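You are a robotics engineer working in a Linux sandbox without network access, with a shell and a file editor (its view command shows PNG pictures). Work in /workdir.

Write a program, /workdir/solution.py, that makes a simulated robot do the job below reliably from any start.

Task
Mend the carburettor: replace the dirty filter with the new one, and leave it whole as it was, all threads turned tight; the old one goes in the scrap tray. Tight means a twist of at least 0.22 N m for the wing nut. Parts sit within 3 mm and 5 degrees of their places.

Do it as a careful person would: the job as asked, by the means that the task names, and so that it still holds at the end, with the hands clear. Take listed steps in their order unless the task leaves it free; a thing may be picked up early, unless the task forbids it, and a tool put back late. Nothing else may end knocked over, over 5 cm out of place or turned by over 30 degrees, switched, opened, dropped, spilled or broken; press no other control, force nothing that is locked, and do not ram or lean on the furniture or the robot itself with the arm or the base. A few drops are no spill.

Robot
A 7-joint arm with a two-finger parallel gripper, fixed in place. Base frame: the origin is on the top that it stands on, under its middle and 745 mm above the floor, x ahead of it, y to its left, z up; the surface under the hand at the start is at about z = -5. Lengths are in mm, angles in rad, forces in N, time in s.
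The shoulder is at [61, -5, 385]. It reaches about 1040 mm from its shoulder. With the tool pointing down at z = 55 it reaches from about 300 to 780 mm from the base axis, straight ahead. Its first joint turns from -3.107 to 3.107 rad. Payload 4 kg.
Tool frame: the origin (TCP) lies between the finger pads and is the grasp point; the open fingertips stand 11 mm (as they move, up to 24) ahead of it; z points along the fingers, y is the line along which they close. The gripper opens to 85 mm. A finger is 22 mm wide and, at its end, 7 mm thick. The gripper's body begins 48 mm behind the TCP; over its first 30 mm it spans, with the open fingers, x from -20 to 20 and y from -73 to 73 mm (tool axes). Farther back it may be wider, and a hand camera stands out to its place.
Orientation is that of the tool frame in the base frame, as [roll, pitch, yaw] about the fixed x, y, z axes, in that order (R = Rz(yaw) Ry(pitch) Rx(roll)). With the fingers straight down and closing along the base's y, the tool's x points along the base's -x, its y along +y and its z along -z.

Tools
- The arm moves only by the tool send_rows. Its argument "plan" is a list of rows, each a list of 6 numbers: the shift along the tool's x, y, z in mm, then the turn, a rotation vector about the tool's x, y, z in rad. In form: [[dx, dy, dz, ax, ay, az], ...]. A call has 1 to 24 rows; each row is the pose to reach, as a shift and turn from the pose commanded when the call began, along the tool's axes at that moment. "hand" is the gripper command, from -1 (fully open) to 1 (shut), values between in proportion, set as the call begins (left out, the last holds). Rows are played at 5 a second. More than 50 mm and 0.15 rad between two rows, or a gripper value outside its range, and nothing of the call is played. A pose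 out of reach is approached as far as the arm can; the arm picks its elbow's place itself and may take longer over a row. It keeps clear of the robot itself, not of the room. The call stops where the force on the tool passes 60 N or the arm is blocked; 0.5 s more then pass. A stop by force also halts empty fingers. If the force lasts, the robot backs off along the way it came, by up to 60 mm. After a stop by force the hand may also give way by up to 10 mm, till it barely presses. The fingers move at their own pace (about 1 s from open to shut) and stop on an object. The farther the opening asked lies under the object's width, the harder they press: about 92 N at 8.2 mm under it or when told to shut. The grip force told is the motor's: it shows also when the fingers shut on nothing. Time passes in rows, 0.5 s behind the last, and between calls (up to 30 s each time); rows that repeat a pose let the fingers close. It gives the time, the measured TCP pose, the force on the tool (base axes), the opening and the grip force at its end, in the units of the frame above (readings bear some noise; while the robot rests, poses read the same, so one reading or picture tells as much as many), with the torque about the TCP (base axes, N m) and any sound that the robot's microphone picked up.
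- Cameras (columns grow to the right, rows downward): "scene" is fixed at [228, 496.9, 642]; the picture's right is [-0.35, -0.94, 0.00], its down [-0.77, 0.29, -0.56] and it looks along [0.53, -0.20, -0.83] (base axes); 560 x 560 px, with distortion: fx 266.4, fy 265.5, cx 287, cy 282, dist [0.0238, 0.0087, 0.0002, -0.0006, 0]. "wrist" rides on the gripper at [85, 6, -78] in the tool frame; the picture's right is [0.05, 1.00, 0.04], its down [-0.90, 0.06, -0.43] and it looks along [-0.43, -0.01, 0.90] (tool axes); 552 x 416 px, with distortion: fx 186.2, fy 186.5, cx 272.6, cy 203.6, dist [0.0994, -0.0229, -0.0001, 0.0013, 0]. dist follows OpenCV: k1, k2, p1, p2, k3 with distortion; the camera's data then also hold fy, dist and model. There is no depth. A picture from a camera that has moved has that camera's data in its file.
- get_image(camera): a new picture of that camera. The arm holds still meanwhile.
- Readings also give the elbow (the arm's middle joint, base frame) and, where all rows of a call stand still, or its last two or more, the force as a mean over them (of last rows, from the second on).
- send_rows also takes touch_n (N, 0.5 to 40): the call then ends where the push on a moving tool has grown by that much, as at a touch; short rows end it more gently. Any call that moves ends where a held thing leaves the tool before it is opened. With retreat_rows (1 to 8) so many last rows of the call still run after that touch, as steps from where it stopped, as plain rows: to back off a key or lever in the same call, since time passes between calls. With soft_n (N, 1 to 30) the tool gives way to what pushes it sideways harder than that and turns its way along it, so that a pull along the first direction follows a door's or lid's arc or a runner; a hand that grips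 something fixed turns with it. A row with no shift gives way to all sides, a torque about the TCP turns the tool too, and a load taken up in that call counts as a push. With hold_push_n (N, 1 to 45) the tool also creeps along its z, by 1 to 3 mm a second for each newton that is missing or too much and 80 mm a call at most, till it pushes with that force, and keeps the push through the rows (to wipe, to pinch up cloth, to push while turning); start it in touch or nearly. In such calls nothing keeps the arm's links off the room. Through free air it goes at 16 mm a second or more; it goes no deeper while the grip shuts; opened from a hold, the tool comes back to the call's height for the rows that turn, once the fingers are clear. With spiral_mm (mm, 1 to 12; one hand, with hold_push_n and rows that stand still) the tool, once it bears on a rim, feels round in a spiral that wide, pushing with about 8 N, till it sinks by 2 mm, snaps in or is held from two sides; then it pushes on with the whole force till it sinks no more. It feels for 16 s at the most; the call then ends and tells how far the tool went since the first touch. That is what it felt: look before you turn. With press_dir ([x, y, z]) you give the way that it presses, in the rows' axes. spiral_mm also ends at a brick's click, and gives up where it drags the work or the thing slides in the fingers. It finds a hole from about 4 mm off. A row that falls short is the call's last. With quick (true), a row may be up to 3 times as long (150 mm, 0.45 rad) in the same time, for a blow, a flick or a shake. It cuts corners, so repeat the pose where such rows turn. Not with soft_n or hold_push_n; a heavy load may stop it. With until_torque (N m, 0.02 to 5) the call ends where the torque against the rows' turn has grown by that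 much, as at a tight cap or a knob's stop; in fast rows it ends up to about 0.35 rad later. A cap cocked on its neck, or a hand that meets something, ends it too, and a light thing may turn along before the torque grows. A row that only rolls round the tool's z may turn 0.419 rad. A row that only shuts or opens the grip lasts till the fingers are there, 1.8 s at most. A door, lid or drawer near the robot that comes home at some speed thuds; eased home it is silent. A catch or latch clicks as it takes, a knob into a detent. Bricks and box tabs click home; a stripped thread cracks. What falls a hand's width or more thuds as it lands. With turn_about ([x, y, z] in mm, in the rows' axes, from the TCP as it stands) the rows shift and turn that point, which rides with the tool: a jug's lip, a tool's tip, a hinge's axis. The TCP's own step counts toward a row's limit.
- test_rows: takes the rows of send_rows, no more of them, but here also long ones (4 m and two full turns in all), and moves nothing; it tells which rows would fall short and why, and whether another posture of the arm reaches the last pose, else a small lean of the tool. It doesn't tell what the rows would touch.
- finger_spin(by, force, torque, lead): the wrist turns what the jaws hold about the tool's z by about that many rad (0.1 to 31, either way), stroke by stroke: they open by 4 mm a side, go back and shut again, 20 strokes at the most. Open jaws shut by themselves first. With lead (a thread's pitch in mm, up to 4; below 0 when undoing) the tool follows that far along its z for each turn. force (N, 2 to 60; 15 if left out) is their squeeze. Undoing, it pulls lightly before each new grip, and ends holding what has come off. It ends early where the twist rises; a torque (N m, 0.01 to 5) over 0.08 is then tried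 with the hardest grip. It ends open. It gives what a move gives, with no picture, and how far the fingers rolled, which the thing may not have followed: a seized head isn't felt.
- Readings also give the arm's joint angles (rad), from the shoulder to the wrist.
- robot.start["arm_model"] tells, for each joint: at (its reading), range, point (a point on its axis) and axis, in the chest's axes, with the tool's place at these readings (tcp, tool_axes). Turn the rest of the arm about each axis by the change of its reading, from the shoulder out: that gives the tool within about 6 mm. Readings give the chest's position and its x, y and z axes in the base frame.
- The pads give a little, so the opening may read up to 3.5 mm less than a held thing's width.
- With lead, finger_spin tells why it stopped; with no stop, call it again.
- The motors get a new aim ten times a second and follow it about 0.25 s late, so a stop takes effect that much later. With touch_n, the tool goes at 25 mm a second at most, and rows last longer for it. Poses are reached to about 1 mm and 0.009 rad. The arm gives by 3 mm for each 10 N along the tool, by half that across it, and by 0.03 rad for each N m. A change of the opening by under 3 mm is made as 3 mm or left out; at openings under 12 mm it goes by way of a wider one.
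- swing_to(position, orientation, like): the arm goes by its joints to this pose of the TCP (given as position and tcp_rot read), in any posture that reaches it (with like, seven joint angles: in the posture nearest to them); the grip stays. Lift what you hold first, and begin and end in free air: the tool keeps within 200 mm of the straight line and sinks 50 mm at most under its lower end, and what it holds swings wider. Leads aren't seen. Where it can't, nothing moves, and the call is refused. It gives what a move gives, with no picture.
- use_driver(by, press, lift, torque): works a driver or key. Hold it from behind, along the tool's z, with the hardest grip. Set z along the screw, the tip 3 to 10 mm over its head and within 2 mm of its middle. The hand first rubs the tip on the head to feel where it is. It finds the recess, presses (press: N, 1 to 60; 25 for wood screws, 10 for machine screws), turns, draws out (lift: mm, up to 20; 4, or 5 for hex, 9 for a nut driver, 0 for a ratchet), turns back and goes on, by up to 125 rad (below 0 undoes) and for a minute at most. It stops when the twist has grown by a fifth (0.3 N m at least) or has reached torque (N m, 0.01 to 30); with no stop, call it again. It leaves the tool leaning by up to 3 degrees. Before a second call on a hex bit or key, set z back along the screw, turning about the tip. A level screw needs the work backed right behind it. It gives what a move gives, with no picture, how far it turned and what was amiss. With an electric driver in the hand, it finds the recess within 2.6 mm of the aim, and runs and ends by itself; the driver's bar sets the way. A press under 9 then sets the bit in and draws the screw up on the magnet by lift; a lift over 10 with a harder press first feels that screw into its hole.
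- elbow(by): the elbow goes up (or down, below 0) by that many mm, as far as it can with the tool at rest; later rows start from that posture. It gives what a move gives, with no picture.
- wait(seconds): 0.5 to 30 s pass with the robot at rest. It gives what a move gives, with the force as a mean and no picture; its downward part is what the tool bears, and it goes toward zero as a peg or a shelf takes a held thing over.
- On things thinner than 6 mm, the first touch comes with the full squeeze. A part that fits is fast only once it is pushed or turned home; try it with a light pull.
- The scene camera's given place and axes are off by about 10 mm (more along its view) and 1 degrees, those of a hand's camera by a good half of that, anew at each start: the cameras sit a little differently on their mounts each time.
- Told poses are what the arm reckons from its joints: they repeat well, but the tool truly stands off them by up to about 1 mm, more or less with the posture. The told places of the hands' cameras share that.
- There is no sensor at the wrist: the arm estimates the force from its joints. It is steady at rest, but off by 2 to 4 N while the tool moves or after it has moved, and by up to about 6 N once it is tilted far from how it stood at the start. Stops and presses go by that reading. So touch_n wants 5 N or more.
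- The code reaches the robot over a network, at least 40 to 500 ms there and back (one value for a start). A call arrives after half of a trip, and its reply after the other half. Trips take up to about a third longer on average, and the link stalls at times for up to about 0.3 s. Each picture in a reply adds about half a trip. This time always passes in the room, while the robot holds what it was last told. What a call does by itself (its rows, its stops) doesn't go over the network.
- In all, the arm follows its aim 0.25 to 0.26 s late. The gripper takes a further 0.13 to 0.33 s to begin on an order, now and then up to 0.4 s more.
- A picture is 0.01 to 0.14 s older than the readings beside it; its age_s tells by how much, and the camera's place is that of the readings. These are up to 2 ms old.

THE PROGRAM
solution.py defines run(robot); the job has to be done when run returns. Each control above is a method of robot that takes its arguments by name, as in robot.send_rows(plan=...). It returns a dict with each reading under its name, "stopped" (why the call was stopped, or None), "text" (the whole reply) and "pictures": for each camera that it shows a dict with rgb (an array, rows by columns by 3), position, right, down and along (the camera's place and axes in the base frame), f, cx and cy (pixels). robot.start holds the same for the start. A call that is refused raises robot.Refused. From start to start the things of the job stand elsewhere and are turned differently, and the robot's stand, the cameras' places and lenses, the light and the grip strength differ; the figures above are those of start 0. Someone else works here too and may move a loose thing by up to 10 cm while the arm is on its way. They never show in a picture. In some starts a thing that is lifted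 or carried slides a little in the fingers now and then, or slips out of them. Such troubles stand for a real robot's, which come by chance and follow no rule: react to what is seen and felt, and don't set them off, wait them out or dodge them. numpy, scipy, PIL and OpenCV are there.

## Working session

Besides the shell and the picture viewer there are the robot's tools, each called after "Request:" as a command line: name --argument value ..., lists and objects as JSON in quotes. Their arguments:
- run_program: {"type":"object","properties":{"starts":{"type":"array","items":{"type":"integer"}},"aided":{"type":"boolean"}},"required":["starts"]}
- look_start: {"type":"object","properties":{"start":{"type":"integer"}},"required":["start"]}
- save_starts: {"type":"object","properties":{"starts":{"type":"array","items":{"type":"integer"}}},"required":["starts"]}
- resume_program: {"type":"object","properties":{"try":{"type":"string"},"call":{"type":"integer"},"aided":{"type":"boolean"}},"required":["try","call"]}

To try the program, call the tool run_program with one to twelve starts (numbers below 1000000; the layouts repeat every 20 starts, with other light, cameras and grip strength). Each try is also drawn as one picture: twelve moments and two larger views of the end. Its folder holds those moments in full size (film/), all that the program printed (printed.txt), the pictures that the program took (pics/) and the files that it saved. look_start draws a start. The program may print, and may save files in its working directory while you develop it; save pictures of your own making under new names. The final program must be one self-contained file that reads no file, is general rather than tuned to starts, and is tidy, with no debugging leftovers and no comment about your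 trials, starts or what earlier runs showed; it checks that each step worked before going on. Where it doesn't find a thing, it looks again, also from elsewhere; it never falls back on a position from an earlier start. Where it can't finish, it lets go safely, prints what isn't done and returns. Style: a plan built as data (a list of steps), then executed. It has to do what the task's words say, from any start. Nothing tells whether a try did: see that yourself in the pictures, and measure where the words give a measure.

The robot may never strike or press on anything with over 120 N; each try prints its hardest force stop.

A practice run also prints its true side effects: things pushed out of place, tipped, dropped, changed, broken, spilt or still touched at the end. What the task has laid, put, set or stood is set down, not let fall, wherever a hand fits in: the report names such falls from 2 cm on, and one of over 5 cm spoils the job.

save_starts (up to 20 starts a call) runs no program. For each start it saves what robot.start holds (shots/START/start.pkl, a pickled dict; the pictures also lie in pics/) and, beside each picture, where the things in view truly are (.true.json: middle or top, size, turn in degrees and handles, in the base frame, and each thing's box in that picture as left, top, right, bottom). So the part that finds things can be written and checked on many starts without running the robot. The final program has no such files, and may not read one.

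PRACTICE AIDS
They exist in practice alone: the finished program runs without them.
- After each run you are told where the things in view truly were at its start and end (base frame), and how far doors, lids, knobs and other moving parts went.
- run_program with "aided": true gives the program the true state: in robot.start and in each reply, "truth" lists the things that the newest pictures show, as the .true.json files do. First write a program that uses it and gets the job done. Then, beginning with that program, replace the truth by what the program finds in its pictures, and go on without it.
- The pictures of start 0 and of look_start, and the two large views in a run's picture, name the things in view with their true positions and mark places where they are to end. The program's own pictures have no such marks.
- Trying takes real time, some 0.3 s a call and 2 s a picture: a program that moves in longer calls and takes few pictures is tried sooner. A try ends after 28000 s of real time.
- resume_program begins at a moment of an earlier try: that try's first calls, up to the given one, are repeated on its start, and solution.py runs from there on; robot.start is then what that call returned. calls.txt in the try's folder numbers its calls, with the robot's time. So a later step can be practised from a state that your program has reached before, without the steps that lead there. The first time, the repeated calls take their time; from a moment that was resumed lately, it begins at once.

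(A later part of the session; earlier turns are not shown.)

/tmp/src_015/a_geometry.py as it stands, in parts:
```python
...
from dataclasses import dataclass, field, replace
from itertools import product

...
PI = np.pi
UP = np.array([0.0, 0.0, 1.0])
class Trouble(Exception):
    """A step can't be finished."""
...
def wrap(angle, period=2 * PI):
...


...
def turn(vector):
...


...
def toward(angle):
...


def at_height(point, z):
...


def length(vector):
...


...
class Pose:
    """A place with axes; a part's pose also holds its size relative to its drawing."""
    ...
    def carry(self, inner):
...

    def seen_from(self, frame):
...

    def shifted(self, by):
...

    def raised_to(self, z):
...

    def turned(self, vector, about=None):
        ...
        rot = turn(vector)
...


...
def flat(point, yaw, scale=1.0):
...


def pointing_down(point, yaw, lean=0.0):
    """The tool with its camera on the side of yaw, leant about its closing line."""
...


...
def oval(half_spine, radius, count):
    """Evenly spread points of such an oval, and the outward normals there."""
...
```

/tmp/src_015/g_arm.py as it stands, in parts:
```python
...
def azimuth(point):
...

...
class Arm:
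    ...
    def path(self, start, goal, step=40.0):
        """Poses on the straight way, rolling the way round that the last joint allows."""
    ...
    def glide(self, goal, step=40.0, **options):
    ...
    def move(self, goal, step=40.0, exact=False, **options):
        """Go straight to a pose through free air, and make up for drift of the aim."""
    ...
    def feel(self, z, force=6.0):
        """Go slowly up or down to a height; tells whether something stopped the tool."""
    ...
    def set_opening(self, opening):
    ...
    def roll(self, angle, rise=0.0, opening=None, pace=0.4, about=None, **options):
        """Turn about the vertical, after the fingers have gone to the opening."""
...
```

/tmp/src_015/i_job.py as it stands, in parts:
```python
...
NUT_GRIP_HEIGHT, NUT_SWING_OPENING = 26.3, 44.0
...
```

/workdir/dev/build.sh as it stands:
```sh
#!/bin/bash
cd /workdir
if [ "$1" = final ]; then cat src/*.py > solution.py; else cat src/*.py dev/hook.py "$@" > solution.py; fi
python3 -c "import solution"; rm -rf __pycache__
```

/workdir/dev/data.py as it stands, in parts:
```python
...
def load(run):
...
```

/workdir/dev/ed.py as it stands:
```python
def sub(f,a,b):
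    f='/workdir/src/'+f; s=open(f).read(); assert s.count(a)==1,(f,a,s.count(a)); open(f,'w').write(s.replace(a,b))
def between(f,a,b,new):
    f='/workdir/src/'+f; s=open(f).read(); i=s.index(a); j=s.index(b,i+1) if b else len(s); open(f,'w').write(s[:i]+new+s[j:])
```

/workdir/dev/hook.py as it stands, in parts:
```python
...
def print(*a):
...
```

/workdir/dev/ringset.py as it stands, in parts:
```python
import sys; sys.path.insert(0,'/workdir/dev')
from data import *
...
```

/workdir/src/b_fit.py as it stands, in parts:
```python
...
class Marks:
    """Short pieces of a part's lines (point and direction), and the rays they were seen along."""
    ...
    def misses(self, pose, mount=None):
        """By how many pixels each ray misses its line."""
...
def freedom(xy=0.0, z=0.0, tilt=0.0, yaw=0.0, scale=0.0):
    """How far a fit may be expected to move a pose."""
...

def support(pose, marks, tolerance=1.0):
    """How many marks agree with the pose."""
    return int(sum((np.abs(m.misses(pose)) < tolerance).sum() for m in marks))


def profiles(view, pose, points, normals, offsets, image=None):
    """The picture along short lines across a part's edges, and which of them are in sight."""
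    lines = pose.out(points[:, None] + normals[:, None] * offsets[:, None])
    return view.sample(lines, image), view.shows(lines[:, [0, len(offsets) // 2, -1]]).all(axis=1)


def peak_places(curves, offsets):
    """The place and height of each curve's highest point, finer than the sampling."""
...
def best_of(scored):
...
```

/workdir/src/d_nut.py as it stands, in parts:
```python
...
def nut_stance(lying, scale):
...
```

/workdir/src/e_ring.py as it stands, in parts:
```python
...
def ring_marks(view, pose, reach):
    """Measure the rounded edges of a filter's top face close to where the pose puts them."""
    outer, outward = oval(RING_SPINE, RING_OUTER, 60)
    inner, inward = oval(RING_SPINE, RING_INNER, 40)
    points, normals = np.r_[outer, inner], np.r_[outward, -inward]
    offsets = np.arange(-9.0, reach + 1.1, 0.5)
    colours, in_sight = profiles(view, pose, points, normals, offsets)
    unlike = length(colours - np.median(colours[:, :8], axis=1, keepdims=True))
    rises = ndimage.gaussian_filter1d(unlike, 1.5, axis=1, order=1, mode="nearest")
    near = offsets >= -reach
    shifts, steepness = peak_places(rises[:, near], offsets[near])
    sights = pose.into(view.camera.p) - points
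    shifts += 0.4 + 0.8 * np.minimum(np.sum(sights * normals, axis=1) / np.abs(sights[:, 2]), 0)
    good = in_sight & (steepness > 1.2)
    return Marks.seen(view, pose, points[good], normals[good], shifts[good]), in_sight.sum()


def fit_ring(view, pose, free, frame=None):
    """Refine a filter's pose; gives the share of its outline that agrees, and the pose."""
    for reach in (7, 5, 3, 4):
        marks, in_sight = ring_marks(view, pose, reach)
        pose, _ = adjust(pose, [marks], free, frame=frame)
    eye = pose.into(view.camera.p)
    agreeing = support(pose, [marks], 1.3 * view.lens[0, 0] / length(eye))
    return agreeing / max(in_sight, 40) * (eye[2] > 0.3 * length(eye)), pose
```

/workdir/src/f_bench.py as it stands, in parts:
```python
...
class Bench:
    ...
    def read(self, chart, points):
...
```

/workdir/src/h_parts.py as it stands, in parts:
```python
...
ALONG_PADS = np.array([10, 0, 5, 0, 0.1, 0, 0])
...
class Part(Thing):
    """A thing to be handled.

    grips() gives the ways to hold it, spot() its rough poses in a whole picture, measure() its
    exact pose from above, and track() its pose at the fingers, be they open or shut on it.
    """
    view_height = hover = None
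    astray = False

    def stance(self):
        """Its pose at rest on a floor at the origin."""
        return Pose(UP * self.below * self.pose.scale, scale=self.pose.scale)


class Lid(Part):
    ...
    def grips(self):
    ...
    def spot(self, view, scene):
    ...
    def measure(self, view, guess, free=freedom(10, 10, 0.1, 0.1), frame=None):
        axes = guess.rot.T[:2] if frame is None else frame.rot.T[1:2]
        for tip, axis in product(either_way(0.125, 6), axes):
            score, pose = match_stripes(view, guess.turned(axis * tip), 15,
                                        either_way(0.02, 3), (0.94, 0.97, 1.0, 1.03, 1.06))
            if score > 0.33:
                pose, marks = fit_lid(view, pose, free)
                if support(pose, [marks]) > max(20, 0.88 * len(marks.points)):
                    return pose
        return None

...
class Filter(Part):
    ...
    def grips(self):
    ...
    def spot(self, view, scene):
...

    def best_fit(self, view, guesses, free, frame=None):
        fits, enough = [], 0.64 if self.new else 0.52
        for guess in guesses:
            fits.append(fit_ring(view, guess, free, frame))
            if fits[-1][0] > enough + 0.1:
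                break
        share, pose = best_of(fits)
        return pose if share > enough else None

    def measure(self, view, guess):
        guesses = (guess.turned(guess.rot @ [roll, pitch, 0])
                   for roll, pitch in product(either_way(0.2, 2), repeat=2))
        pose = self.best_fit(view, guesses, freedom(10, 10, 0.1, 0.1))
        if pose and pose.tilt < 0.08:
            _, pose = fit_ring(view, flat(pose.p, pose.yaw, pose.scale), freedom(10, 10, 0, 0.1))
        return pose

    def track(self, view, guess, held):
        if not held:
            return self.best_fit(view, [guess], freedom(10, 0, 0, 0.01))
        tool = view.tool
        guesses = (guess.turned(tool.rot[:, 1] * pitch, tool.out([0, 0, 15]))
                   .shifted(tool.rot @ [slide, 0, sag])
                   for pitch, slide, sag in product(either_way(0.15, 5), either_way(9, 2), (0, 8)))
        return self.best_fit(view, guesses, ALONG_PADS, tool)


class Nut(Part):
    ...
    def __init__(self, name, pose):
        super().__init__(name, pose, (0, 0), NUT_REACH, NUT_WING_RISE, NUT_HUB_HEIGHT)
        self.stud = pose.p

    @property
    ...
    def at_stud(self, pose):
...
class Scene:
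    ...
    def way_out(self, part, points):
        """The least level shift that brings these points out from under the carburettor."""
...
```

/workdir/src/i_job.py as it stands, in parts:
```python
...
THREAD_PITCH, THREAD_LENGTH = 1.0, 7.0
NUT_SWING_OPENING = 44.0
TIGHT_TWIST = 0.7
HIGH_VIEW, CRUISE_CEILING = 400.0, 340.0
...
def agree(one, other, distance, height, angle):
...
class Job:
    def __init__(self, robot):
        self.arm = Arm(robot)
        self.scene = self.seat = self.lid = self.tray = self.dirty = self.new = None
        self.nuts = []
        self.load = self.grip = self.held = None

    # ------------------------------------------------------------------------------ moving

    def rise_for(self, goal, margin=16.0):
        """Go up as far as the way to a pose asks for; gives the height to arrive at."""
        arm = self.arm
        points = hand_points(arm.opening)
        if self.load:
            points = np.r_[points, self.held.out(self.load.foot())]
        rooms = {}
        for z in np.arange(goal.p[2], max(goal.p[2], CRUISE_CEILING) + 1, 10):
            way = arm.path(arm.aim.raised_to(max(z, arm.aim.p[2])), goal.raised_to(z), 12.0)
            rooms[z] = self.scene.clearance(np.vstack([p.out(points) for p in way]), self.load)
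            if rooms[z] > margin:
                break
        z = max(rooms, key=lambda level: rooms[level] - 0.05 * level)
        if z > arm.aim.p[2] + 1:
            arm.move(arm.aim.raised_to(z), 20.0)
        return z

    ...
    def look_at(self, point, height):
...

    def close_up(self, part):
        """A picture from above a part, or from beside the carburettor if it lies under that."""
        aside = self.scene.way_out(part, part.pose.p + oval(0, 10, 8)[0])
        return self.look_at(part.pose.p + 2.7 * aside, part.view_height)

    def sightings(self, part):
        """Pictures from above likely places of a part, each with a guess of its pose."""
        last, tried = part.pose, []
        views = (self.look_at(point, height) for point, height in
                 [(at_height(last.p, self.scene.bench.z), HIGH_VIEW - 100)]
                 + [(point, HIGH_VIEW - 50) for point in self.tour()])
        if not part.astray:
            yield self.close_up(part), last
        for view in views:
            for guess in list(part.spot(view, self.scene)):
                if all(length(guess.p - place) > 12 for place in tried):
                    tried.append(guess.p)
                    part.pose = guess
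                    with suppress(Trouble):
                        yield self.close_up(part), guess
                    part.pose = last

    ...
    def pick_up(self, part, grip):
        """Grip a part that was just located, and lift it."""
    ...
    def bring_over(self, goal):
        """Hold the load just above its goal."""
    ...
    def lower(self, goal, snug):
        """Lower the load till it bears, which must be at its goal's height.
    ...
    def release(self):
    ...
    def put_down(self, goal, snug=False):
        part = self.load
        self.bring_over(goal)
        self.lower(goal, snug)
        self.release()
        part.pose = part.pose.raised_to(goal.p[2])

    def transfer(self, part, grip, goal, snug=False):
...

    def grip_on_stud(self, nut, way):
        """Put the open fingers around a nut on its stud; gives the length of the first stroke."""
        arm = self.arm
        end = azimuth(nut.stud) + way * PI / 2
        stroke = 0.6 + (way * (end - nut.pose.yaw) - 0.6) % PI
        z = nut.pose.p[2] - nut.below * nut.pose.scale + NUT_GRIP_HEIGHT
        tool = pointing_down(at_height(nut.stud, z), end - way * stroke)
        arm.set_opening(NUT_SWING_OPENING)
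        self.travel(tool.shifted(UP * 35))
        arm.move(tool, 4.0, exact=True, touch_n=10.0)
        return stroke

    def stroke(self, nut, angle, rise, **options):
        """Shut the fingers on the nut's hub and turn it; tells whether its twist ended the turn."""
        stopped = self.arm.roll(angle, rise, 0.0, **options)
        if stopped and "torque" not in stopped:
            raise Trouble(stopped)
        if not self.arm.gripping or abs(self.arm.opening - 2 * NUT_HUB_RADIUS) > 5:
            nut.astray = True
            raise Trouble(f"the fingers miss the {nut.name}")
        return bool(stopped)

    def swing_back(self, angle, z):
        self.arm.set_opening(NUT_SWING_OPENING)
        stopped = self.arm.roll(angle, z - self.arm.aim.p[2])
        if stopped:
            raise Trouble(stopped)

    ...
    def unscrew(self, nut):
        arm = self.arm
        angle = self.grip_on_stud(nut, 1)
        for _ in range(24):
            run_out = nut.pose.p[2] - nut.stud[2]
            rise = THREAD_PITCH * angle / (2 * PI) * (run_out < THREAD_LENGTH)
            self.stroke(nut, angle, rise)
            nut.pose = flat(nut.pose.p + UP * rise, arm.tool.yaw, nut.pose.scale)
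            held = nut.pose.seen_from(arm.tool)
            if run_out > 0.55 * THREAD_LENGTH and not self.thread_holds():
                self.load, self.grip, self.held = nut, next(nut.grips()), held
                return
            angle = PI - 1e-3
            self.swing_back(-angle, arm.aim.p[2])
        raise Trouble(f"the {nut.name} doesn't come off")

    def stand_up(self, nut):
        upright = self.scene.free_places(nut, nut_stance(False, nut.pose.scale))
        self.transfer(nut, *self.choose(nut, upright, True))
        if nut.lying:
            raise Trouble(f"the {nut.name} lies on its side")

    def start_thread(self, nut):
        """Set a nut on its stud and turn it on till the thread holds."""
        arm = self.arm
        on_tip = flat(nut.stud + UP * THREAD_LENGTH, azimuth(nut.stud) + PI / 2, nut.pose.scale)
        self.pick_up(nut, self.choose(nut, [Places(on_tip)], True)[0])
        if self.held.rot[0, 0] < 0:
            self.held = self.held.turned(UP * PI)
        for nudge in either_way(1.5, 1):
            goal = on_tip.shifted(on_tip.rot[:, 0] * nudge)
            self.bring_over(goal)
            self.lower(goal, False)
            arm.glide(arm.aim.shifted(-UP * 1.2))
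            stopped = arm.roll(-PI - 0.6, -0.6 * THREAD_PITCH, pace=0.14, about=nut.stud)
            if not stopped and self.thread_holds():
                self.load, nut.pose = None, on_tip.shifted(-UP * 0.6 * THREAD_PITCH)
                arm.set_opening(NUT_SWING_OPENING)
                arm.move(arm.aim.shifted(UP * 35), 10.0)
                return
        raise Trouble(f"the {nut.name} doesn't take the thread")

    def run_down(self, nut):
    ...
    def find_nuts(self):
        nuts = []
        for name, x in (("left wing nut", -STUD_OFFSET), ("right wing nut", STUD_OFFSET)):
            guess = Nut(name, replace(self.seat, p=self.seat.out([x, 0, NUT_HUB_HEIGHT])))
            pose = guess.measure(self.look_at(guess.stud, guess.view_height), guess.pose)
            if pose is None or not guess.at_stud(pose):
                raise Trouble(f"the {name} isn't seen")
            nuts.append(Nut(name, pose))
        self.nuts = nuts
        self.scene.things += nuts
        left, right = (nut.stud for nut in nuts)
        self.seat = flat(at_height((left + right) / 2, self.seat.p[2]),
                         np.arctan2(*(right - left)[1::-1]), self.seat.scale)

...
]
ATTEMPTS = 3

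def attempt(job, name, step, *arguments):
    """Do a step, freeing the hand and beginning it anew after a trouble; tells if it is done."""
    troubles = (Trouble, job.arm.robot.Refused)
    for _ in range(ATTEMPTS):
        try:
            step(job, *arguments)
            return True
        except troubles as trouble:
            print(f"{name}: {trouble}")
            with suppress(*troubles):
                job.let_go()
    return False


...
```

```bash
cd /workdir && python3 - <<'E'
import re,glob
for r in sorted(glob.glob('/workdir/runs/017_*')):
    for s in open(r+'/trace.txt').read().split('====='):
        if 'tighten' not in s: continue
        o=[]
        L=[l for l in s.split('\n') if 'run_down' in l and ('stroke' in l or 'tighten' in l)]
        k=[i for i,l in enumerate(L) if 'torque' in l][0]
        for l in L[k-3:]:
            y,mz=re.search(r' y(\S+) t.*Mz (\S+)',l).groups()
            o.append(('[%s %s]'%(y,mz) if 'torque' in l else '(%s)'%mz) if 'stroke' in l else mz)
        print(r[-6:],*o,'y',y)
E
grep -h "run_down/stroke.*torque" runs/017_start0/trace.txt | cut -c1-300; python3 - <<'E'
import pickle
E
grep -rh "torque" runs/00[5-9]_start0/printed.txt | cut -c1-330 | head -12
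```

```text
start0 (-0.09) (-0.04) (0.05) [-23.8 -0.11] 0.18 0.52 0.37 0.45 0.4 0.26 0.35 0.55 0.6 0.69 0.67 0.45 0.53 0.46 0.46 0.48 0.74 y -51.9
start0 (-0.02) (-0.02) (-0.03) [-46.4 -0.22] 0.4 0.4 0.43 0.42 0.27 0.33 0.25 0.31 0.13 0.18 0.22 0.17 0.15 0.18 0.13 0.44 0.25 0.48 0.49 0.6 0.34 0.67 0.82 y -84.4
start1 (-0.06) (-0.05) (0.2) [23.6 -0.42] -0.01 0.22 0.41 0.67 0.71 y 17.1
start1 (-0.08) (-0.06) (0.19) [16.5 -0.28] 0.09 0.42 0.49 0.52 0.69 0.61 0.5 0.62 0.68 0.7 0.69 0.59 0.71 y -3.8
start3 (0.15) (-0.04) (-0.04) [62.6 -0.46] 0.02 0.26 0.26 0.39 0.43 0.3 0.3 0.32 0.38 0.53 0.57 0.65 0.59 0.59 0.63 0.6 0.48 0.43 0.68 0.45 0.5 0.65 0.47 0.78 y 23.5
start3 (-0.07) (-0.14) (0.15) [22.7 -0.38] 0.18 0.4 0.45 0.48 0.51 0.5 0.53 0.38 0.38 0.47 0.56 0.65 0.8 y 2.2
start4 (0.05) (-0.11) (-0.11) [-69.3 -0.05] 0.43 0.42 0.46 0.56 0.57 0.64 0.52 0.43 0.45 0.42 0.31 0.3 0.29 0.26 0.28 0.2 0.19 0.15 0.2 0.15 0.04 0.12 0.08 0.04 [60.6 -0.46] 0.2 0.45 0.49 0.58 0.22 0.55 0.6 0.66 0.55 0.42 0.75 y 43.9
start4 (-0.07) (-0.16) (-0.3) [-120.1 -0.03] 0.29 0.31 0.13 0.43 0.58 0.53 0.18 0.58 0.13 0.49 0.51 0.56 0.12 0.17 0.26 0.44 0.75 y -147.8
start5 (0.14) (0.18) (0.26) [42.4 -0.08] 0.58 0.63 0.57 0.23 0.66 0.65 0.55 0.75 y 29.9
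start5 (0.1) (0.09) (0.16) [2.8 -0.08] 0.49 0.58 0.59 0.53 0.59 0.57 0.72 y -7.7
start6 (0.04) (0.01) (-0.03) [-127.1 -0.2] 0.31 0.32 0.48 0.34 0.41 0.47 0.51 0.62 0.65 0.59 0.5 0.78 y -146.1
start7 (0.09) (-0.04) (0.26) [43.3 -0.58] -0.02 0.26 0.55 0.52 0.38 0.57 0.73 y 32.9
start7 (0.05) (-0.06) (-0.01) [19.0 -0.16] 0.23 0.32 0.16 0.19 0.29 0.38 0.47 0.46 0.64 0.47 0.51 0.46 0.56 0.67 0.44 0.63 0.75 y -8.4
start8 (0.12) (-0.2) (0.27) [65.4 -0.4] 0.01 0.02 0.41 0.56 0.66 0.67 0.53 0.62 0.42 0.71 y 50.2
start8 (0.01) (0.04) (-0.03) [41.2 -0.17] 0.18 0.07 0.17 0.05 0.15 0.5 0.42 0.66 1.03 y 28.2
   c371 run_down/stroke/roll t 791.2 [541.4 295.5 139.2] y-23.8 t0.4 F [-0.9, -0.2, 1.0] Mz -0.11 w 13.0 g 92.1 q7 -1.51 el 595 stopped in row 21: the torque grew by the amount asked; the commanded 
   c463 run_down/stroke/roll t 985.1 [616.3 207.1 139.4] y-46.4 t0.2 F [-1.3, -1.4, 0.9] Mz -0.22 w 13.3 g 91.7 q7 -1.51 el 610 stopped in row 22: the torque grew by the amount asked; the commanded 
## turn 4 t 377.1 p [541.3 294.8 140.3] yaw 33.7 tilt [0.1 0.2] F [-0.8, -0.3, 1.1] M [-0.16, 0.02, -0.04] w 31.7 g 53.3 q7 0.112 stopped in row 5: the torque grew by the amount asked; the commanded pose is now the measured one
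## turn 13 t 463.0 p [540.7 295.6 136.3] yaw 168.4 tilt [-0.1  0.2] F [-1.8, -1.1, 1.8] M [0.14, -0.01, -0.34] w 31.7 g 53.8 q7 1.684 stopped in row 6: the torque grew by the amount asked; the commanded pose is now the measured one
```

```bash
cd /workdir && wc -l runs/00[5-9]_start0/printed.txt; grep -ilE "crack|sound|heard" runs/*/printed.txt runs/*/trace.txt; for r in 008 009; do echo == $r; tail -32 runs/${r}_start0/printed.txt | sed -E 's/ tilt \[[^]]*\]//; s/ q7 \S+//; s/ p \[[^]]*\]//; s/ F \[[^]]*\]//' | cut -c1-130; done
```

```text
   12 runs/005_start0/printed.txt
   66 runs/006_start0/printed.txt
   35 runs/007_start0/printed.txt
   38 runs/008_start0/printed.txt
   81 runs/009_start0/printed.txt
  232 total
runs/013_start0/trace.txt
== 008
-129.6 0.89 w13.0 |       wing nut [542.0, 295.0, 122.0] 71.0 0 [113.0, 130.0]
-131.0 1.23 w13.3 |       wing nut [542.0, 295.0, 122.0] 71.0 0 [113.0, 130.0]
-132.5 1.55 w13.7 |       wing nut [542.0, 295.0, 122.0] 71.0 0 [113.0, 130.0]
-133.9 1.83 w13.7 |       wing nut [542.0, 295.0, 122.0] 71.0 0 [113.0, 130.0]
-135.2 2.12 w14.0 |       wing nut [542.0, 295.0, 122.0] 71.0 0 [113.0, 130.0]
-136.5 2.64 w14.8 |       wing nut [542.0, 295.0, 122.0] 71.0 0 [113.0, 130.0]
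-138.0 2.83 w15.5 |       wing nut [542.0, 295.0, 122.0] 71.0 0 [113.0, 130.0]
-139.7 3.16 w15.8 |       wing nut [542.0, 295.0, 122.0] 71.0 0 [113.0, 130.0]
-141.3 3.24 w16.9 |       wing nut [542.0, 295.0, 122.0] 70.0 0 [113.0, 130.0]
-143.1 3.51 w17.6 |       wing nut [542.0, 295.0, 122.0] 70.0 0 [113.0, 130.0]
-144.4 3.78 w18.4 |       wing nut [542.0, 295.0, 122.0] 70.0 0 [113.0, 130.0]
-145.8 4.12 w18.7 |       wing nut [542.0, 295.0, 122.0] 70.0 0 [113.0, 130.0]
-147.4 4.38 w19.4 |       wing nut [542.0, 295.0, 122.0] 70.0 0 [113.0, 130.0]
-148.9 4.60 w20.5 |       wing nut [542.0, 295.0, 122.0] 70.0 0 [113.0, 130.0]
-150.5 4.88 w21.2 |       wing nut [542.0, 295.0, 122.0] 70.0 0 [113.0, 130.0]
-152.2 5.35 w22.0 |       wing nut [542.0, 295.0, 122.0] 70.0 0 [113.0, 130.0]
-158.3 2.61 w24.8 |       wing nut [542.0, 295.0, 122.0] 71.0 0 [113.0, 130.0]
-161.2 2.46 w25.6 |       wing nut [542.0, 295.0, 122.0] 71.0 0 [113.0, 130.0]
-163.2 2.37 w25.6 |       wing nut [542.0, 295.0, 122.0] 71.0 0 [113.0, 130.0]
-165.6 2.27 w25.2 |       wing nut [542.0, 295.0, 122.0] 71.0 0 [113.0, 130.0]
-167.7 2.24 w25.6 |       wing nut [542.0, 295.0, 122.0] 71.0 0 [113.0, 130.0]
-169.8 2.09 w25.6 |       wing nut [542.0, 295.0, 122.0] 71.0 0 [113.0, 130.0]
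-172.1 2.11 w25.6 |       wing nut [542.0, 295.0, 122.0] 71.0 0 [113.0, 130.0]
-174.2 1.94 w25.9 |       wing nut [542.0, 295.0, 122.0] 71.0 0 [113.0, 130.0]
-176.4 1.95 w26.3 |       wing nut [542.0, 295.0, 122.0] 71.0 0 [113.0, 130.0]
-178.4 1.89 w26.3 |       wing nut [542.0, 295.0, 122.0] 71.0 0 [113.0, 130.0]
179.3 1.74 w26.6 |       wing nut [542.0, 295.0, 122.0] 71.0 0 [113.0, 130.0]
177.2 1.61 w27.4 |       wing nut [542.0, 295.0, 122.0] 71.0 0 [113.0, 130.0]
173.8 0.98 w22.0 |       wing nut [542.0, 295.0, 122.0] 71.0 0 [113.0, 130.0]
171.5 0.99 w22.0 | 169.5 0.84 w22.0 | 166.9 0.51 w22.0 | 164.9 0.77 w22.0 | 163.3 0.85 w22.0 | 161.5 1.00 w21.6 | 157.4 -0.20 w10.
131.2 0.12 w0.0 | 129.3 0.15 w0.0 | 127.2 0.06 w0.0 | 125.5 0.02 w0.0 | ## end t 517.2 yaw 125.5 M [0.22, -0.01, 0.02] w 0.0 g 72.
      wing nut [542.0, 295.0, 122.0] 71.0 0 [113.0, 130.0]
== 009
## pull t 281.0 e [-0.2  0.4  0. ] yaw 129.9 Mz -0.08 w 13.3 g 91.6 stops so far: 1, the hardest at 62 N stopped in row 4: the for
## turn13 t 289.6 e [0.1 0.2 0.7] yaw 129.9 Mz -0.11 w 13.3 g 91.7 stops so far: 1, the hardest at 62 N
## pull t 291.0 e [ 0.4 -0.4  0.2] yaw 129.9 Mz 0.03 w 13.3 g 91.8 stops so far: 1, the hardest at 62 N
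      wing nut [426.0, 265.0, 3.0] 59.0 0 [-5.0, 12.0]
      wing nut [543.0, 294.0, 137.0] 136.0 1 [128.0, 146.0]
      wing nut [426.0, 265.0, 3.0] 59.0 0 [-5.0, 12.0]
      wing nut [387.0, 311.0, 18.0] 60.0 0 [9.0, 27.0]
## down t 299.0 e [-0.2  0.7  0. ] yaw 40.0 Mz -0.09 w 13.0 g 91.9 stops so far: 1, the hardest at 62 N stopped in row 10: the for
      wing nut [426.0, 265.0, 3.0] 59.0 0 [-5.0, 12.0]
      wing nut [387.0, 311.0, 3.0] 60.0 0 [-5.0, 12.0]
      wing nut [426.0, 265.0, 3.0] 59.0 0 [-5.0, 12.0]
      wing nut [387.0, 311.0, 3.0] 60.0 0 [-5.0, 12.0]
      air cleaner lid [580.0, 250.0, 116.0] 130.0 0 [104.0, 129.0]
## knob t 316.4 e [ 0.3 -0.5 -0.4] yaw 39.9 Mz 0.04 w 34.9 g 91.9 stops so far: 1, the hardest at 62 N
## lift t 318.3 e [ 0.2 -0.3 -0.2] yaw 40.0 Mz -0.14 w 34.9 g 91.8 stops so far: 1, the hardest at 62 N
      air cleaner lid [580.0, 250.0, 141.0] 130.0 0 [129.0, 153.0]
   fix [ 0.03 -0.17 -0.9 ] [ 2.75  2.31 -0.13]
## lid down t 327.0 e [0.3 0.6 0. ] yaw 40.0 Mz -0.04 w 34.9 g 91.9 stops so far: 1, the hardest at 62 N stopped in row 13: the fo
      air cleaner lid [499.0, 131.0, 7.0] 130.0 0 [-5.0, 19.0]
      dirty filter [580.0, 250.0, 88.0] 130.0 0 [66.0, 109.0]
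      dirty filter [580.0, 250.0, 88.0] 130.0 0 [66.0, 109.0]
      dirty filter [580.0, 250.0, 88.0] 130.0 0 [66.0, 109.0]
   fix [ 0.93 -0.24 -0.4 ] [1.79 0.97 0.07]
      dirty filter [580.0, 250.0, 88.0] 130.0 0 [66.0, 109.0]
   fix [ 1.93  1.9  17.1 ] [ 4.44 -2.8   1.87]
## w28 t 354.1 e [ 5.2  0.  17.2] yaw 39.7 Mz -0.1 w 32.0 g 23.4 stops so far: 1, the hardest at 62 N
## w24 t 356.0 e [ 5.3 -0.1 18.8] yaw 39.8 Mz -0.15 w 26.3 g 19.3 stops so far: 1, the hardest at 62 N
## w20 t 358.1 e [ 5.6  0.3 17.4] yaw 39.7 Mz -0.35 w 31.3 g 22.4 stops so far: 1, the hardest at 62 N
## w16 t 363.7 e [ 6.3 -0.4 20.8] yaw 39.6 Mz -0.07 w 18.7 g 13.6 stops so far: 1, the hardest at 62 N
## w12 t 365.4 e [ 6.2 -0.1 21.8] yaw 39.7 Mz 0.06 w 13.3 g 8.8 stops so far: 1, the hardest at 62 N
## lift t 368.2 e [0. 0. 0.] yaw 39.8 Mz 0.05 w 13.3 g 0.1 stops so far: 1, the hardest at 62 N stopped in row 9: the held thing l
      dirty filter [579.0, 251.0, 87.0] 130.0 0 [66.0, 109.0]
```

```bash
cd /workdir && head -7 runs/008_start0/printed.txt | cut -c1-1500; cat dev/e7.py | head -40 | cut -c1-200; grep -iE "crack|sound|heard" runs/013_start0/trace.txt | cut -c1-250
```

```text
## s t 454.4 p [542.3 295.6 136.3] yaw 33.8 tilt [0.3 0.3] F [1.8, 1.3, 0.7] M [0.09, -0.26, -0.1] w 31.7 g 57.4 q7 -0.421
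## grip t 462.0 p [540.9 293.2 138.4] yaw -105.4 tilt [0.4 0.2] F [1.6, -3.6, 1.7] M [0.04, -0.08, -0.05] w 13.0 g 91.4 q7 3.061
      wing nut [542.0, 295.0, 122.0] 92.0 0 [113.0, 130.0]
-107.2 -0.10 w13.0 | -109.2 0.02 w13.0 | -111.2 0.01 w13.0 | -113.3 0.12 w13.0 | -115.2 0.17 w13.0 |       wing nut [542.0, 295.0, 122.0] 83.0 0 [113.0, 130.0]
-117.2 0.06 w13.0 | -119.0 0.14 w13.0 | -121.0 0.17 w13.0 | -122.9 0.20 w13.0 | -124.7 0.18 w13.0 |       wing nut [542.0, 295.0, 122.0] 74.0 0 [113.0, 130.0]
-126.9 0.25 w13.0 | -128.4 0.48 w13.0 |       wing nut [542.0, 295.0, 122.0] 71.0 0 [113.0, 130.0]
-129.6 0.89 w13.0 |       wing nut [542.0, 295.0, 122.0] 71.0 0 [113.0, 130.0]
def run(robot):
    a=Arm(robot); a.say('s')
    a.hand(42); roll(a,-PI*1.5,-2); a.hand(0); a.say('grip'); nut(a,first=1)
    for i in range(70):
        o=roll(a,0.035); print('%.1f %.2f w%.1f'%(np.degrees(heading(a.R)),o['moment'][2],o['width']),end=' | ')
        if i%5==4 or o['moment'][2]>0.25: nut(a,first=1)
        if 'crack' in o['text'] or o['stopped']: break
    a.say('end')
    nut(a,first=1)
   c281 bring_over/travel/move t 579.5 [698.1 133.6 178.8] y-45.3 t0.5 F [-0.3, -0.5, 1.6] Mz 0.03 w 15.8 g 0.1 q7 -1.09 el 601 heard: thud stopped in row 7: the held thing left the tool; the commanded pose is 
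```

```bash
cd /workdir && cp -r src /tmp/src_017 && python3 - <<'E'
import sys; sys.path.insert(0,'/workdir/dev')
from ed import *
between('e_ring.py','    unlike = length','    return Marks.seen','''    slopes = length(ndimage.gaussian_filter1d(np.log(colours + 15), 1.0, axis=1, order=1,
                                              mode="nearest"))
    edges = (slopes == ndimage.maximum_filter1d(slopes, 3)) & (np.abs(offsets) <= reach)
    nearest = np.argmax(edges * slopes / (slopes + 0.04) * np.exp(-(offsets / reach) ** 2 / 2), 1)
    shifts, steepness = peak_places(slopes * (np.abs(offsets - offsets[nearest, None]) < 1), offsets)
    roughness = np.max(slopes * (offsets < shifts[:, None] - 3.5), axis=1)
    good = in_sight & (steepness > np.maximum(roughness, 0.03))
''')
sub('e_ring.py','the rounded edges','the edges')
between('h_parts.py','    def best_fit','    def measure(self, view, guess):\n        guesses','''    @staticmethod
    def best_fit(view, guesses, enough, free, frame=None):
        fits = []
        for guess in guesses:
            fits.append(fit_ring(view, guess, free, frame))
            if fits[-1][0] > enough + 0.1:
                break
        share, pose = best_of(fits)
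        return pose if share > enough else None

''')
sub('h_parts.py','guesses, freedom(10, 10, 0.1, 0.1))','guesses, 0.7, freedom(10, 10, 0.1, 0.1))')
sub('h_parts.py','[guess], freedom','[guess], 0.6, freedom')
sub('h_parts.py','guesses, ALONG_PADS','guesses, 0.6, ALONG_PADS')
sub('h_parts.py','''                if support(pose, [marks]) > max(20, 0.88 * len(marks.points)):
''','''                agreeing = np.abs(marks.misses(pose)) < 1
                ends = agreeing & (np.abs(marks.tangents[:, 1]) > 0.5)
                if agreeing.sum() > max(20, 0.88 * len(agreeing)) and ends.sum() > 2:
''')
between('b_fit.py','def support','def profiles','')
sub('e_ring.py','support(pose, [marks], 1.3 * view.lens[0, 0] / length(eye))','np.sum(np.abs(marks.misses(pose)) < 1.3 * view.lens[0, 0] / length(eye))')
sub('h_parts.py','''    view_height = hover = None
    astray = False
''','''    view_height = hover = None

    def haunts(self, scene):
        """The poses in which to look for it first."""
        return [self.pose]
''')
sub('h_parts.py','''        self.stud = pose.p
''','''        self.stud, self.run_out, self.missed = pose.p, 0.0, False
''')
sub('h_parts.py','''    def stance(self):
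        return nut_stance(self.lying, self.pose.scale)
''','''    def on_thread(self, yaw):
        return flat(self.stud + UP * self.run_out, yaw, self.pose.scale)

    def stance(self):
        return nut_stance(self.lying, self.pose.scale)

    def haunts(self, scene):
        """Right under where it was last, and on its stud unless the fingers missed it there."""
        floor = Pose(at_height(self.pose.p, scene.floor(self.pose.p, self)))
        poses = [] if self.at_stud(self.pose) else [floor.carry(self.stance())]
        missed, self.missed = self.missed, False
        return poses if missed else poses + [self.on_thread(0.0)]
''')
sub('i_job.py','''        if not part.astray:
            yield self.close_up(part), last
        for view in views:
            for guess in list(part.spot(view, self.scene)):
''','''        spotted = (list(part.spot(view, self.scene)) for view in views)
        for guesses in chain([part.haunts(self.scene)], spotted):
            for guess in guesses:
''')
sub('i_job.py','if all(length(guess.p - place) > 12 for place in tried):\n                    tried.append(guess.p)','if not any(agree(guess, other, 6.0, 6.0, 0.15) for other in tried):\n                    tried.append(guess)')
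sub('a_geometry.py','import product','import chain, product')
sub('i_job.py','''        if self.load:
            self.load.astray = True
''','')
sub('i_job.py','nut.astray = True','nut.missed = True')
sub('i_job.py','z = nut.pose.p[2] - nut.below * nut.pose.scale + NUT_GRIP_HEIGHT\n        tool = pointing_down(at_height(nut.stud, z), end','tool = pointing_down(at_height(nut.stud, self.grip_level(nut)), end')
sub('i_job.py','''    def grip_on_stud''','''    def grip_level(self, nut):
        return self.seat.p[2] + nut.run_out + NUT_GRIP_HEIGHT

    def grip_on_stud''')
between('i_job.py','    def swing_back','    def stand_up','''    def swing_back(self, nut, angle):
        self.arm.set_opening(NUT_SWING_OPENING)
        stopped = self.arm.roll(angle, self.grip_level(nut) - self.arm.aim.p[2])
        if stopped:
            raise Trouble(stopped)

    def leave_on_stud(self, nut):
        self.load, nut.pose = None, nut.on_thread(self.arm.tool.yaw)
        self.arm.set_opening(NUT_SWING_OPENING)
        self.arm.move(self.arm.aim.shifted(UP * 35), 10.0)

    def thread_holds(self):
        """Try the gripped nut with a light pull."""
        arm, before = self.arm, self.arm.aim
        level = arm.tool.p[2]
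        arm.feel(before.p[2] + 8, 10.0)
        holds = arm.gripping and arm.tool.p[2] < level + 2.5
        if holds:
            arm.glide(before)
        return holds

    def unscrew(self, nut):
        arm = self.arm
        angle = self.grip_on_stud(nut, 1)
        for _ in range(24):
            self.stroke(nut, angle)
            held = nut.on_thread(arm.tool.yaw).seen_from(arm.tool)
            if nut.run_out > 2 * THREAD_PITCH and not self.thread_holds():
                self.load, self.grip, self.held = nut, next(nut.grips()), held
                return
            angle = HALF_TURN
            self.swing_back(nut, -angle)
        raise Trouble(f"the {nut.name} doesn't come off")

''')
between('i_job.py','    def stroke','        if stopped and "torque"','''    def stroke(self, nut, angle, **options):
        """Shut the fingers on the nut's hub and turn it; tells whether its twist ended the turn."""
        run_out = np.clip(nut.run_out + THREAD_PITCH * angle / (2 * PI), 0, THREAD_LENGTH)
        stopped = self.arm.roll(angle, run_out - nut.run_out, 0.0, **options)
        nut.run_out = run_out
''')
between('i_job.py','        on_tip = flat','        self.pick_up(nut, self.choose','''        nut.run_out = THREAD_LENGTH
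        on_tip = nut.on_thread(azimuth(nut.stud) + PI / 2)
''')
between('i_job.py','                self.load, nut.pose = None, on_tip','                return\n        raise Trouble(f"the {nut.name} doesn\'t take','''                nut.run_out += min(arm.tool.p[2] - self.grip_level(nut), 0)
                self.leave_on_stud(nut)
''')
between('i_job.py','''        for _ in range(24):
            run_out = nut.pose''','    # ----','''        end = arm.aim.yaw - angle
        for _ in range(24):
            if self.stroke(nut, -angle, pace=0.14, until_torque=0.5) and self.tighten():
                self.leave_on_stud(nut)
                return
            angle = 0.6 + (arm.aim.yaw - end - 0.6) % PI
            self.swing_back(nut, angle - (arm.aim.yaw - end + PI / 2) % (2 * PI) + PI / 2)
        raise Trouble(f"the {nut.name} doesn't come tight")

    def tighten(self):
        """Turn on by small steps; tells whether the nut then resists firmly."""
        for _ in range(20):
            self.arm.roll(-0.04)
            if self.arm.twist > TIGHT_TWIST:
                return True
        return False

''')
sub('i_job.py','TIGHT_TWIST = 0.7','TIGHT_TWIST = 1.0')
sub('i_job.py','angle = HALF_TURN','angle = PI')
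sub('i_job.py','ATTEMPTS = 3','ATTEMPTS = 8')
E
grep -n "support(\|astray" src/*; sed -n '/def sightings/,/def choose/p;/def run_down/,/def tighten/p' src/i_job.py; dev/build.sh
```

```text
src/i_job.py:97:                part.pose, part.astray = pose.turned(pose.rot[:, 2] * PI * reverse), False
    def sightings(self, part):
        """Pictures from above likely places of a part, each with a guess of its pose."""
        last, tried = part.pose, []
        views = (self.look_at(point, height) for point, height in
                 [(at_height(last.p, self.scene.bench.z), HIGH_VIEW - 100)]
                 + [(point, HIGH_VIEW - 50) for point in self.tour()])
        spotted = (list(part.spot(view, self.scene)) for view in views)
        for guesses in chain([part.haunts(self.scene)], spotted):
            for guess in guesses:
                if not any(agree(guess, other, 6.0, 6.0, 0.15) for other in tried):
                    tried.append(guess)
                    part.pose = guess
                    with suppress(Trouble):
                        yield self.close_up(part), guess
                    part.pose = last

    def locate(self, part):
        """Find a part where it was last, or else around there, or else anywhere on the bench."""
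        yaw = part.pose.yaw
        for view, guess in self.sightings(part):
            pose = part.measure(view, guess)
            if pose:
                reverse = abs(wrap(pose.yaw - yaw)) > PI / 2 and pose.tilt < PI / 4
                part.pose, part.astray = pose.turned(pose.rot[:, 2] * PI * reverse), False
                return
        raise Trouble(f"the {part.name} is nowhere to be seen")

    def choose(self, part, options, exact):
    def run_down(self, nut):
        """Turn a threaded nut down to the lid and tighten it."""
        arm = self.arm
        angle = self.grip_on_stud(nut, -1)
        end = arm.aim.yaw - angle
        for _ in range(24):
            if self.stroke(nut, -angle, pace=0.14, until_torque=0.5) and self.tighten():
                self.leave_on_stud(nut)
                return
            angle = 0.6 + (arm.aim.yaw - end - 0.6) % PI
            self.swing_back(nut, angle - (arm.aim.yaw - end + PI / 2) % (2 * PI) + PI / 2)
        raise Trouble(f"the {nut.name} doesn't come tight")

    def tighten(self):
```

```bash
cd /workdir && python3 - <<'E'
import sys; sys.path.insert(0,'/workdir/dev')
from ed import *
sub('i_job.py','part.pose, part.astray = pose.turned(pose.rot[:, 2] * PI * reverse), False','part.pose = pose.turned(pose.rot[:, 2] * PI * reverse)')
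between('i_job.py','            angle = 0.6 + (arm.aim.yaw - end','        raise Trouble(f"the {nut.name} doesn\'t come tight','''            remaining = wrap(arm.aim.yaw - end - PI / 2) + PI / 2
            angle = remaining + PI * (remaining < 0.6)
            self.swing_back(nut, angle - remaining)
''')
between('i_job.py','    def close_up','    def sightings','''    def close_up(self, part):
        """A picture from above a part, or from beside the carburettor if it lies under that.

        After each trouble it is taken from a little elsewhere.
        """
        aside = 2.7 * self.scene.way_out(part, part.pose.p + oval(0, 10, 8)[0])
        aside += toward(2.4 * self.troubles) * min(12 * self.troubles, 30)
        return self.look_at(part.pose.p + aside, part.view_height)

''')
sub('i_job.py','''        self.load = self.grip = self.held = None
''','''        self.load = self.grip = self.held = None
        self.troubles = 0
''')
sub('i_job.py','''    for _ in range(ATTEMPTS):
''','''    for count in range(ATTEMPTS):
        job.troubles = count
''')
sub('i_job.py','guess.measure(self.look_at(guess.stud, guess.view_height), guess.pose)','guess.measure(self.close_up(guess), guess.pose)')
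sub('i_job.py','''        part = self.load
        self.bring_over(goal)
        self.lower(goal, snug)
        self.release()
        part.pose = part.pose.raised_to(goal.p[2])
''','''        self.bring_over(goal)
        self.lower(goal, snug)
        self.release()
''')
E
dev/build.sh
```

```text
(no output)
```

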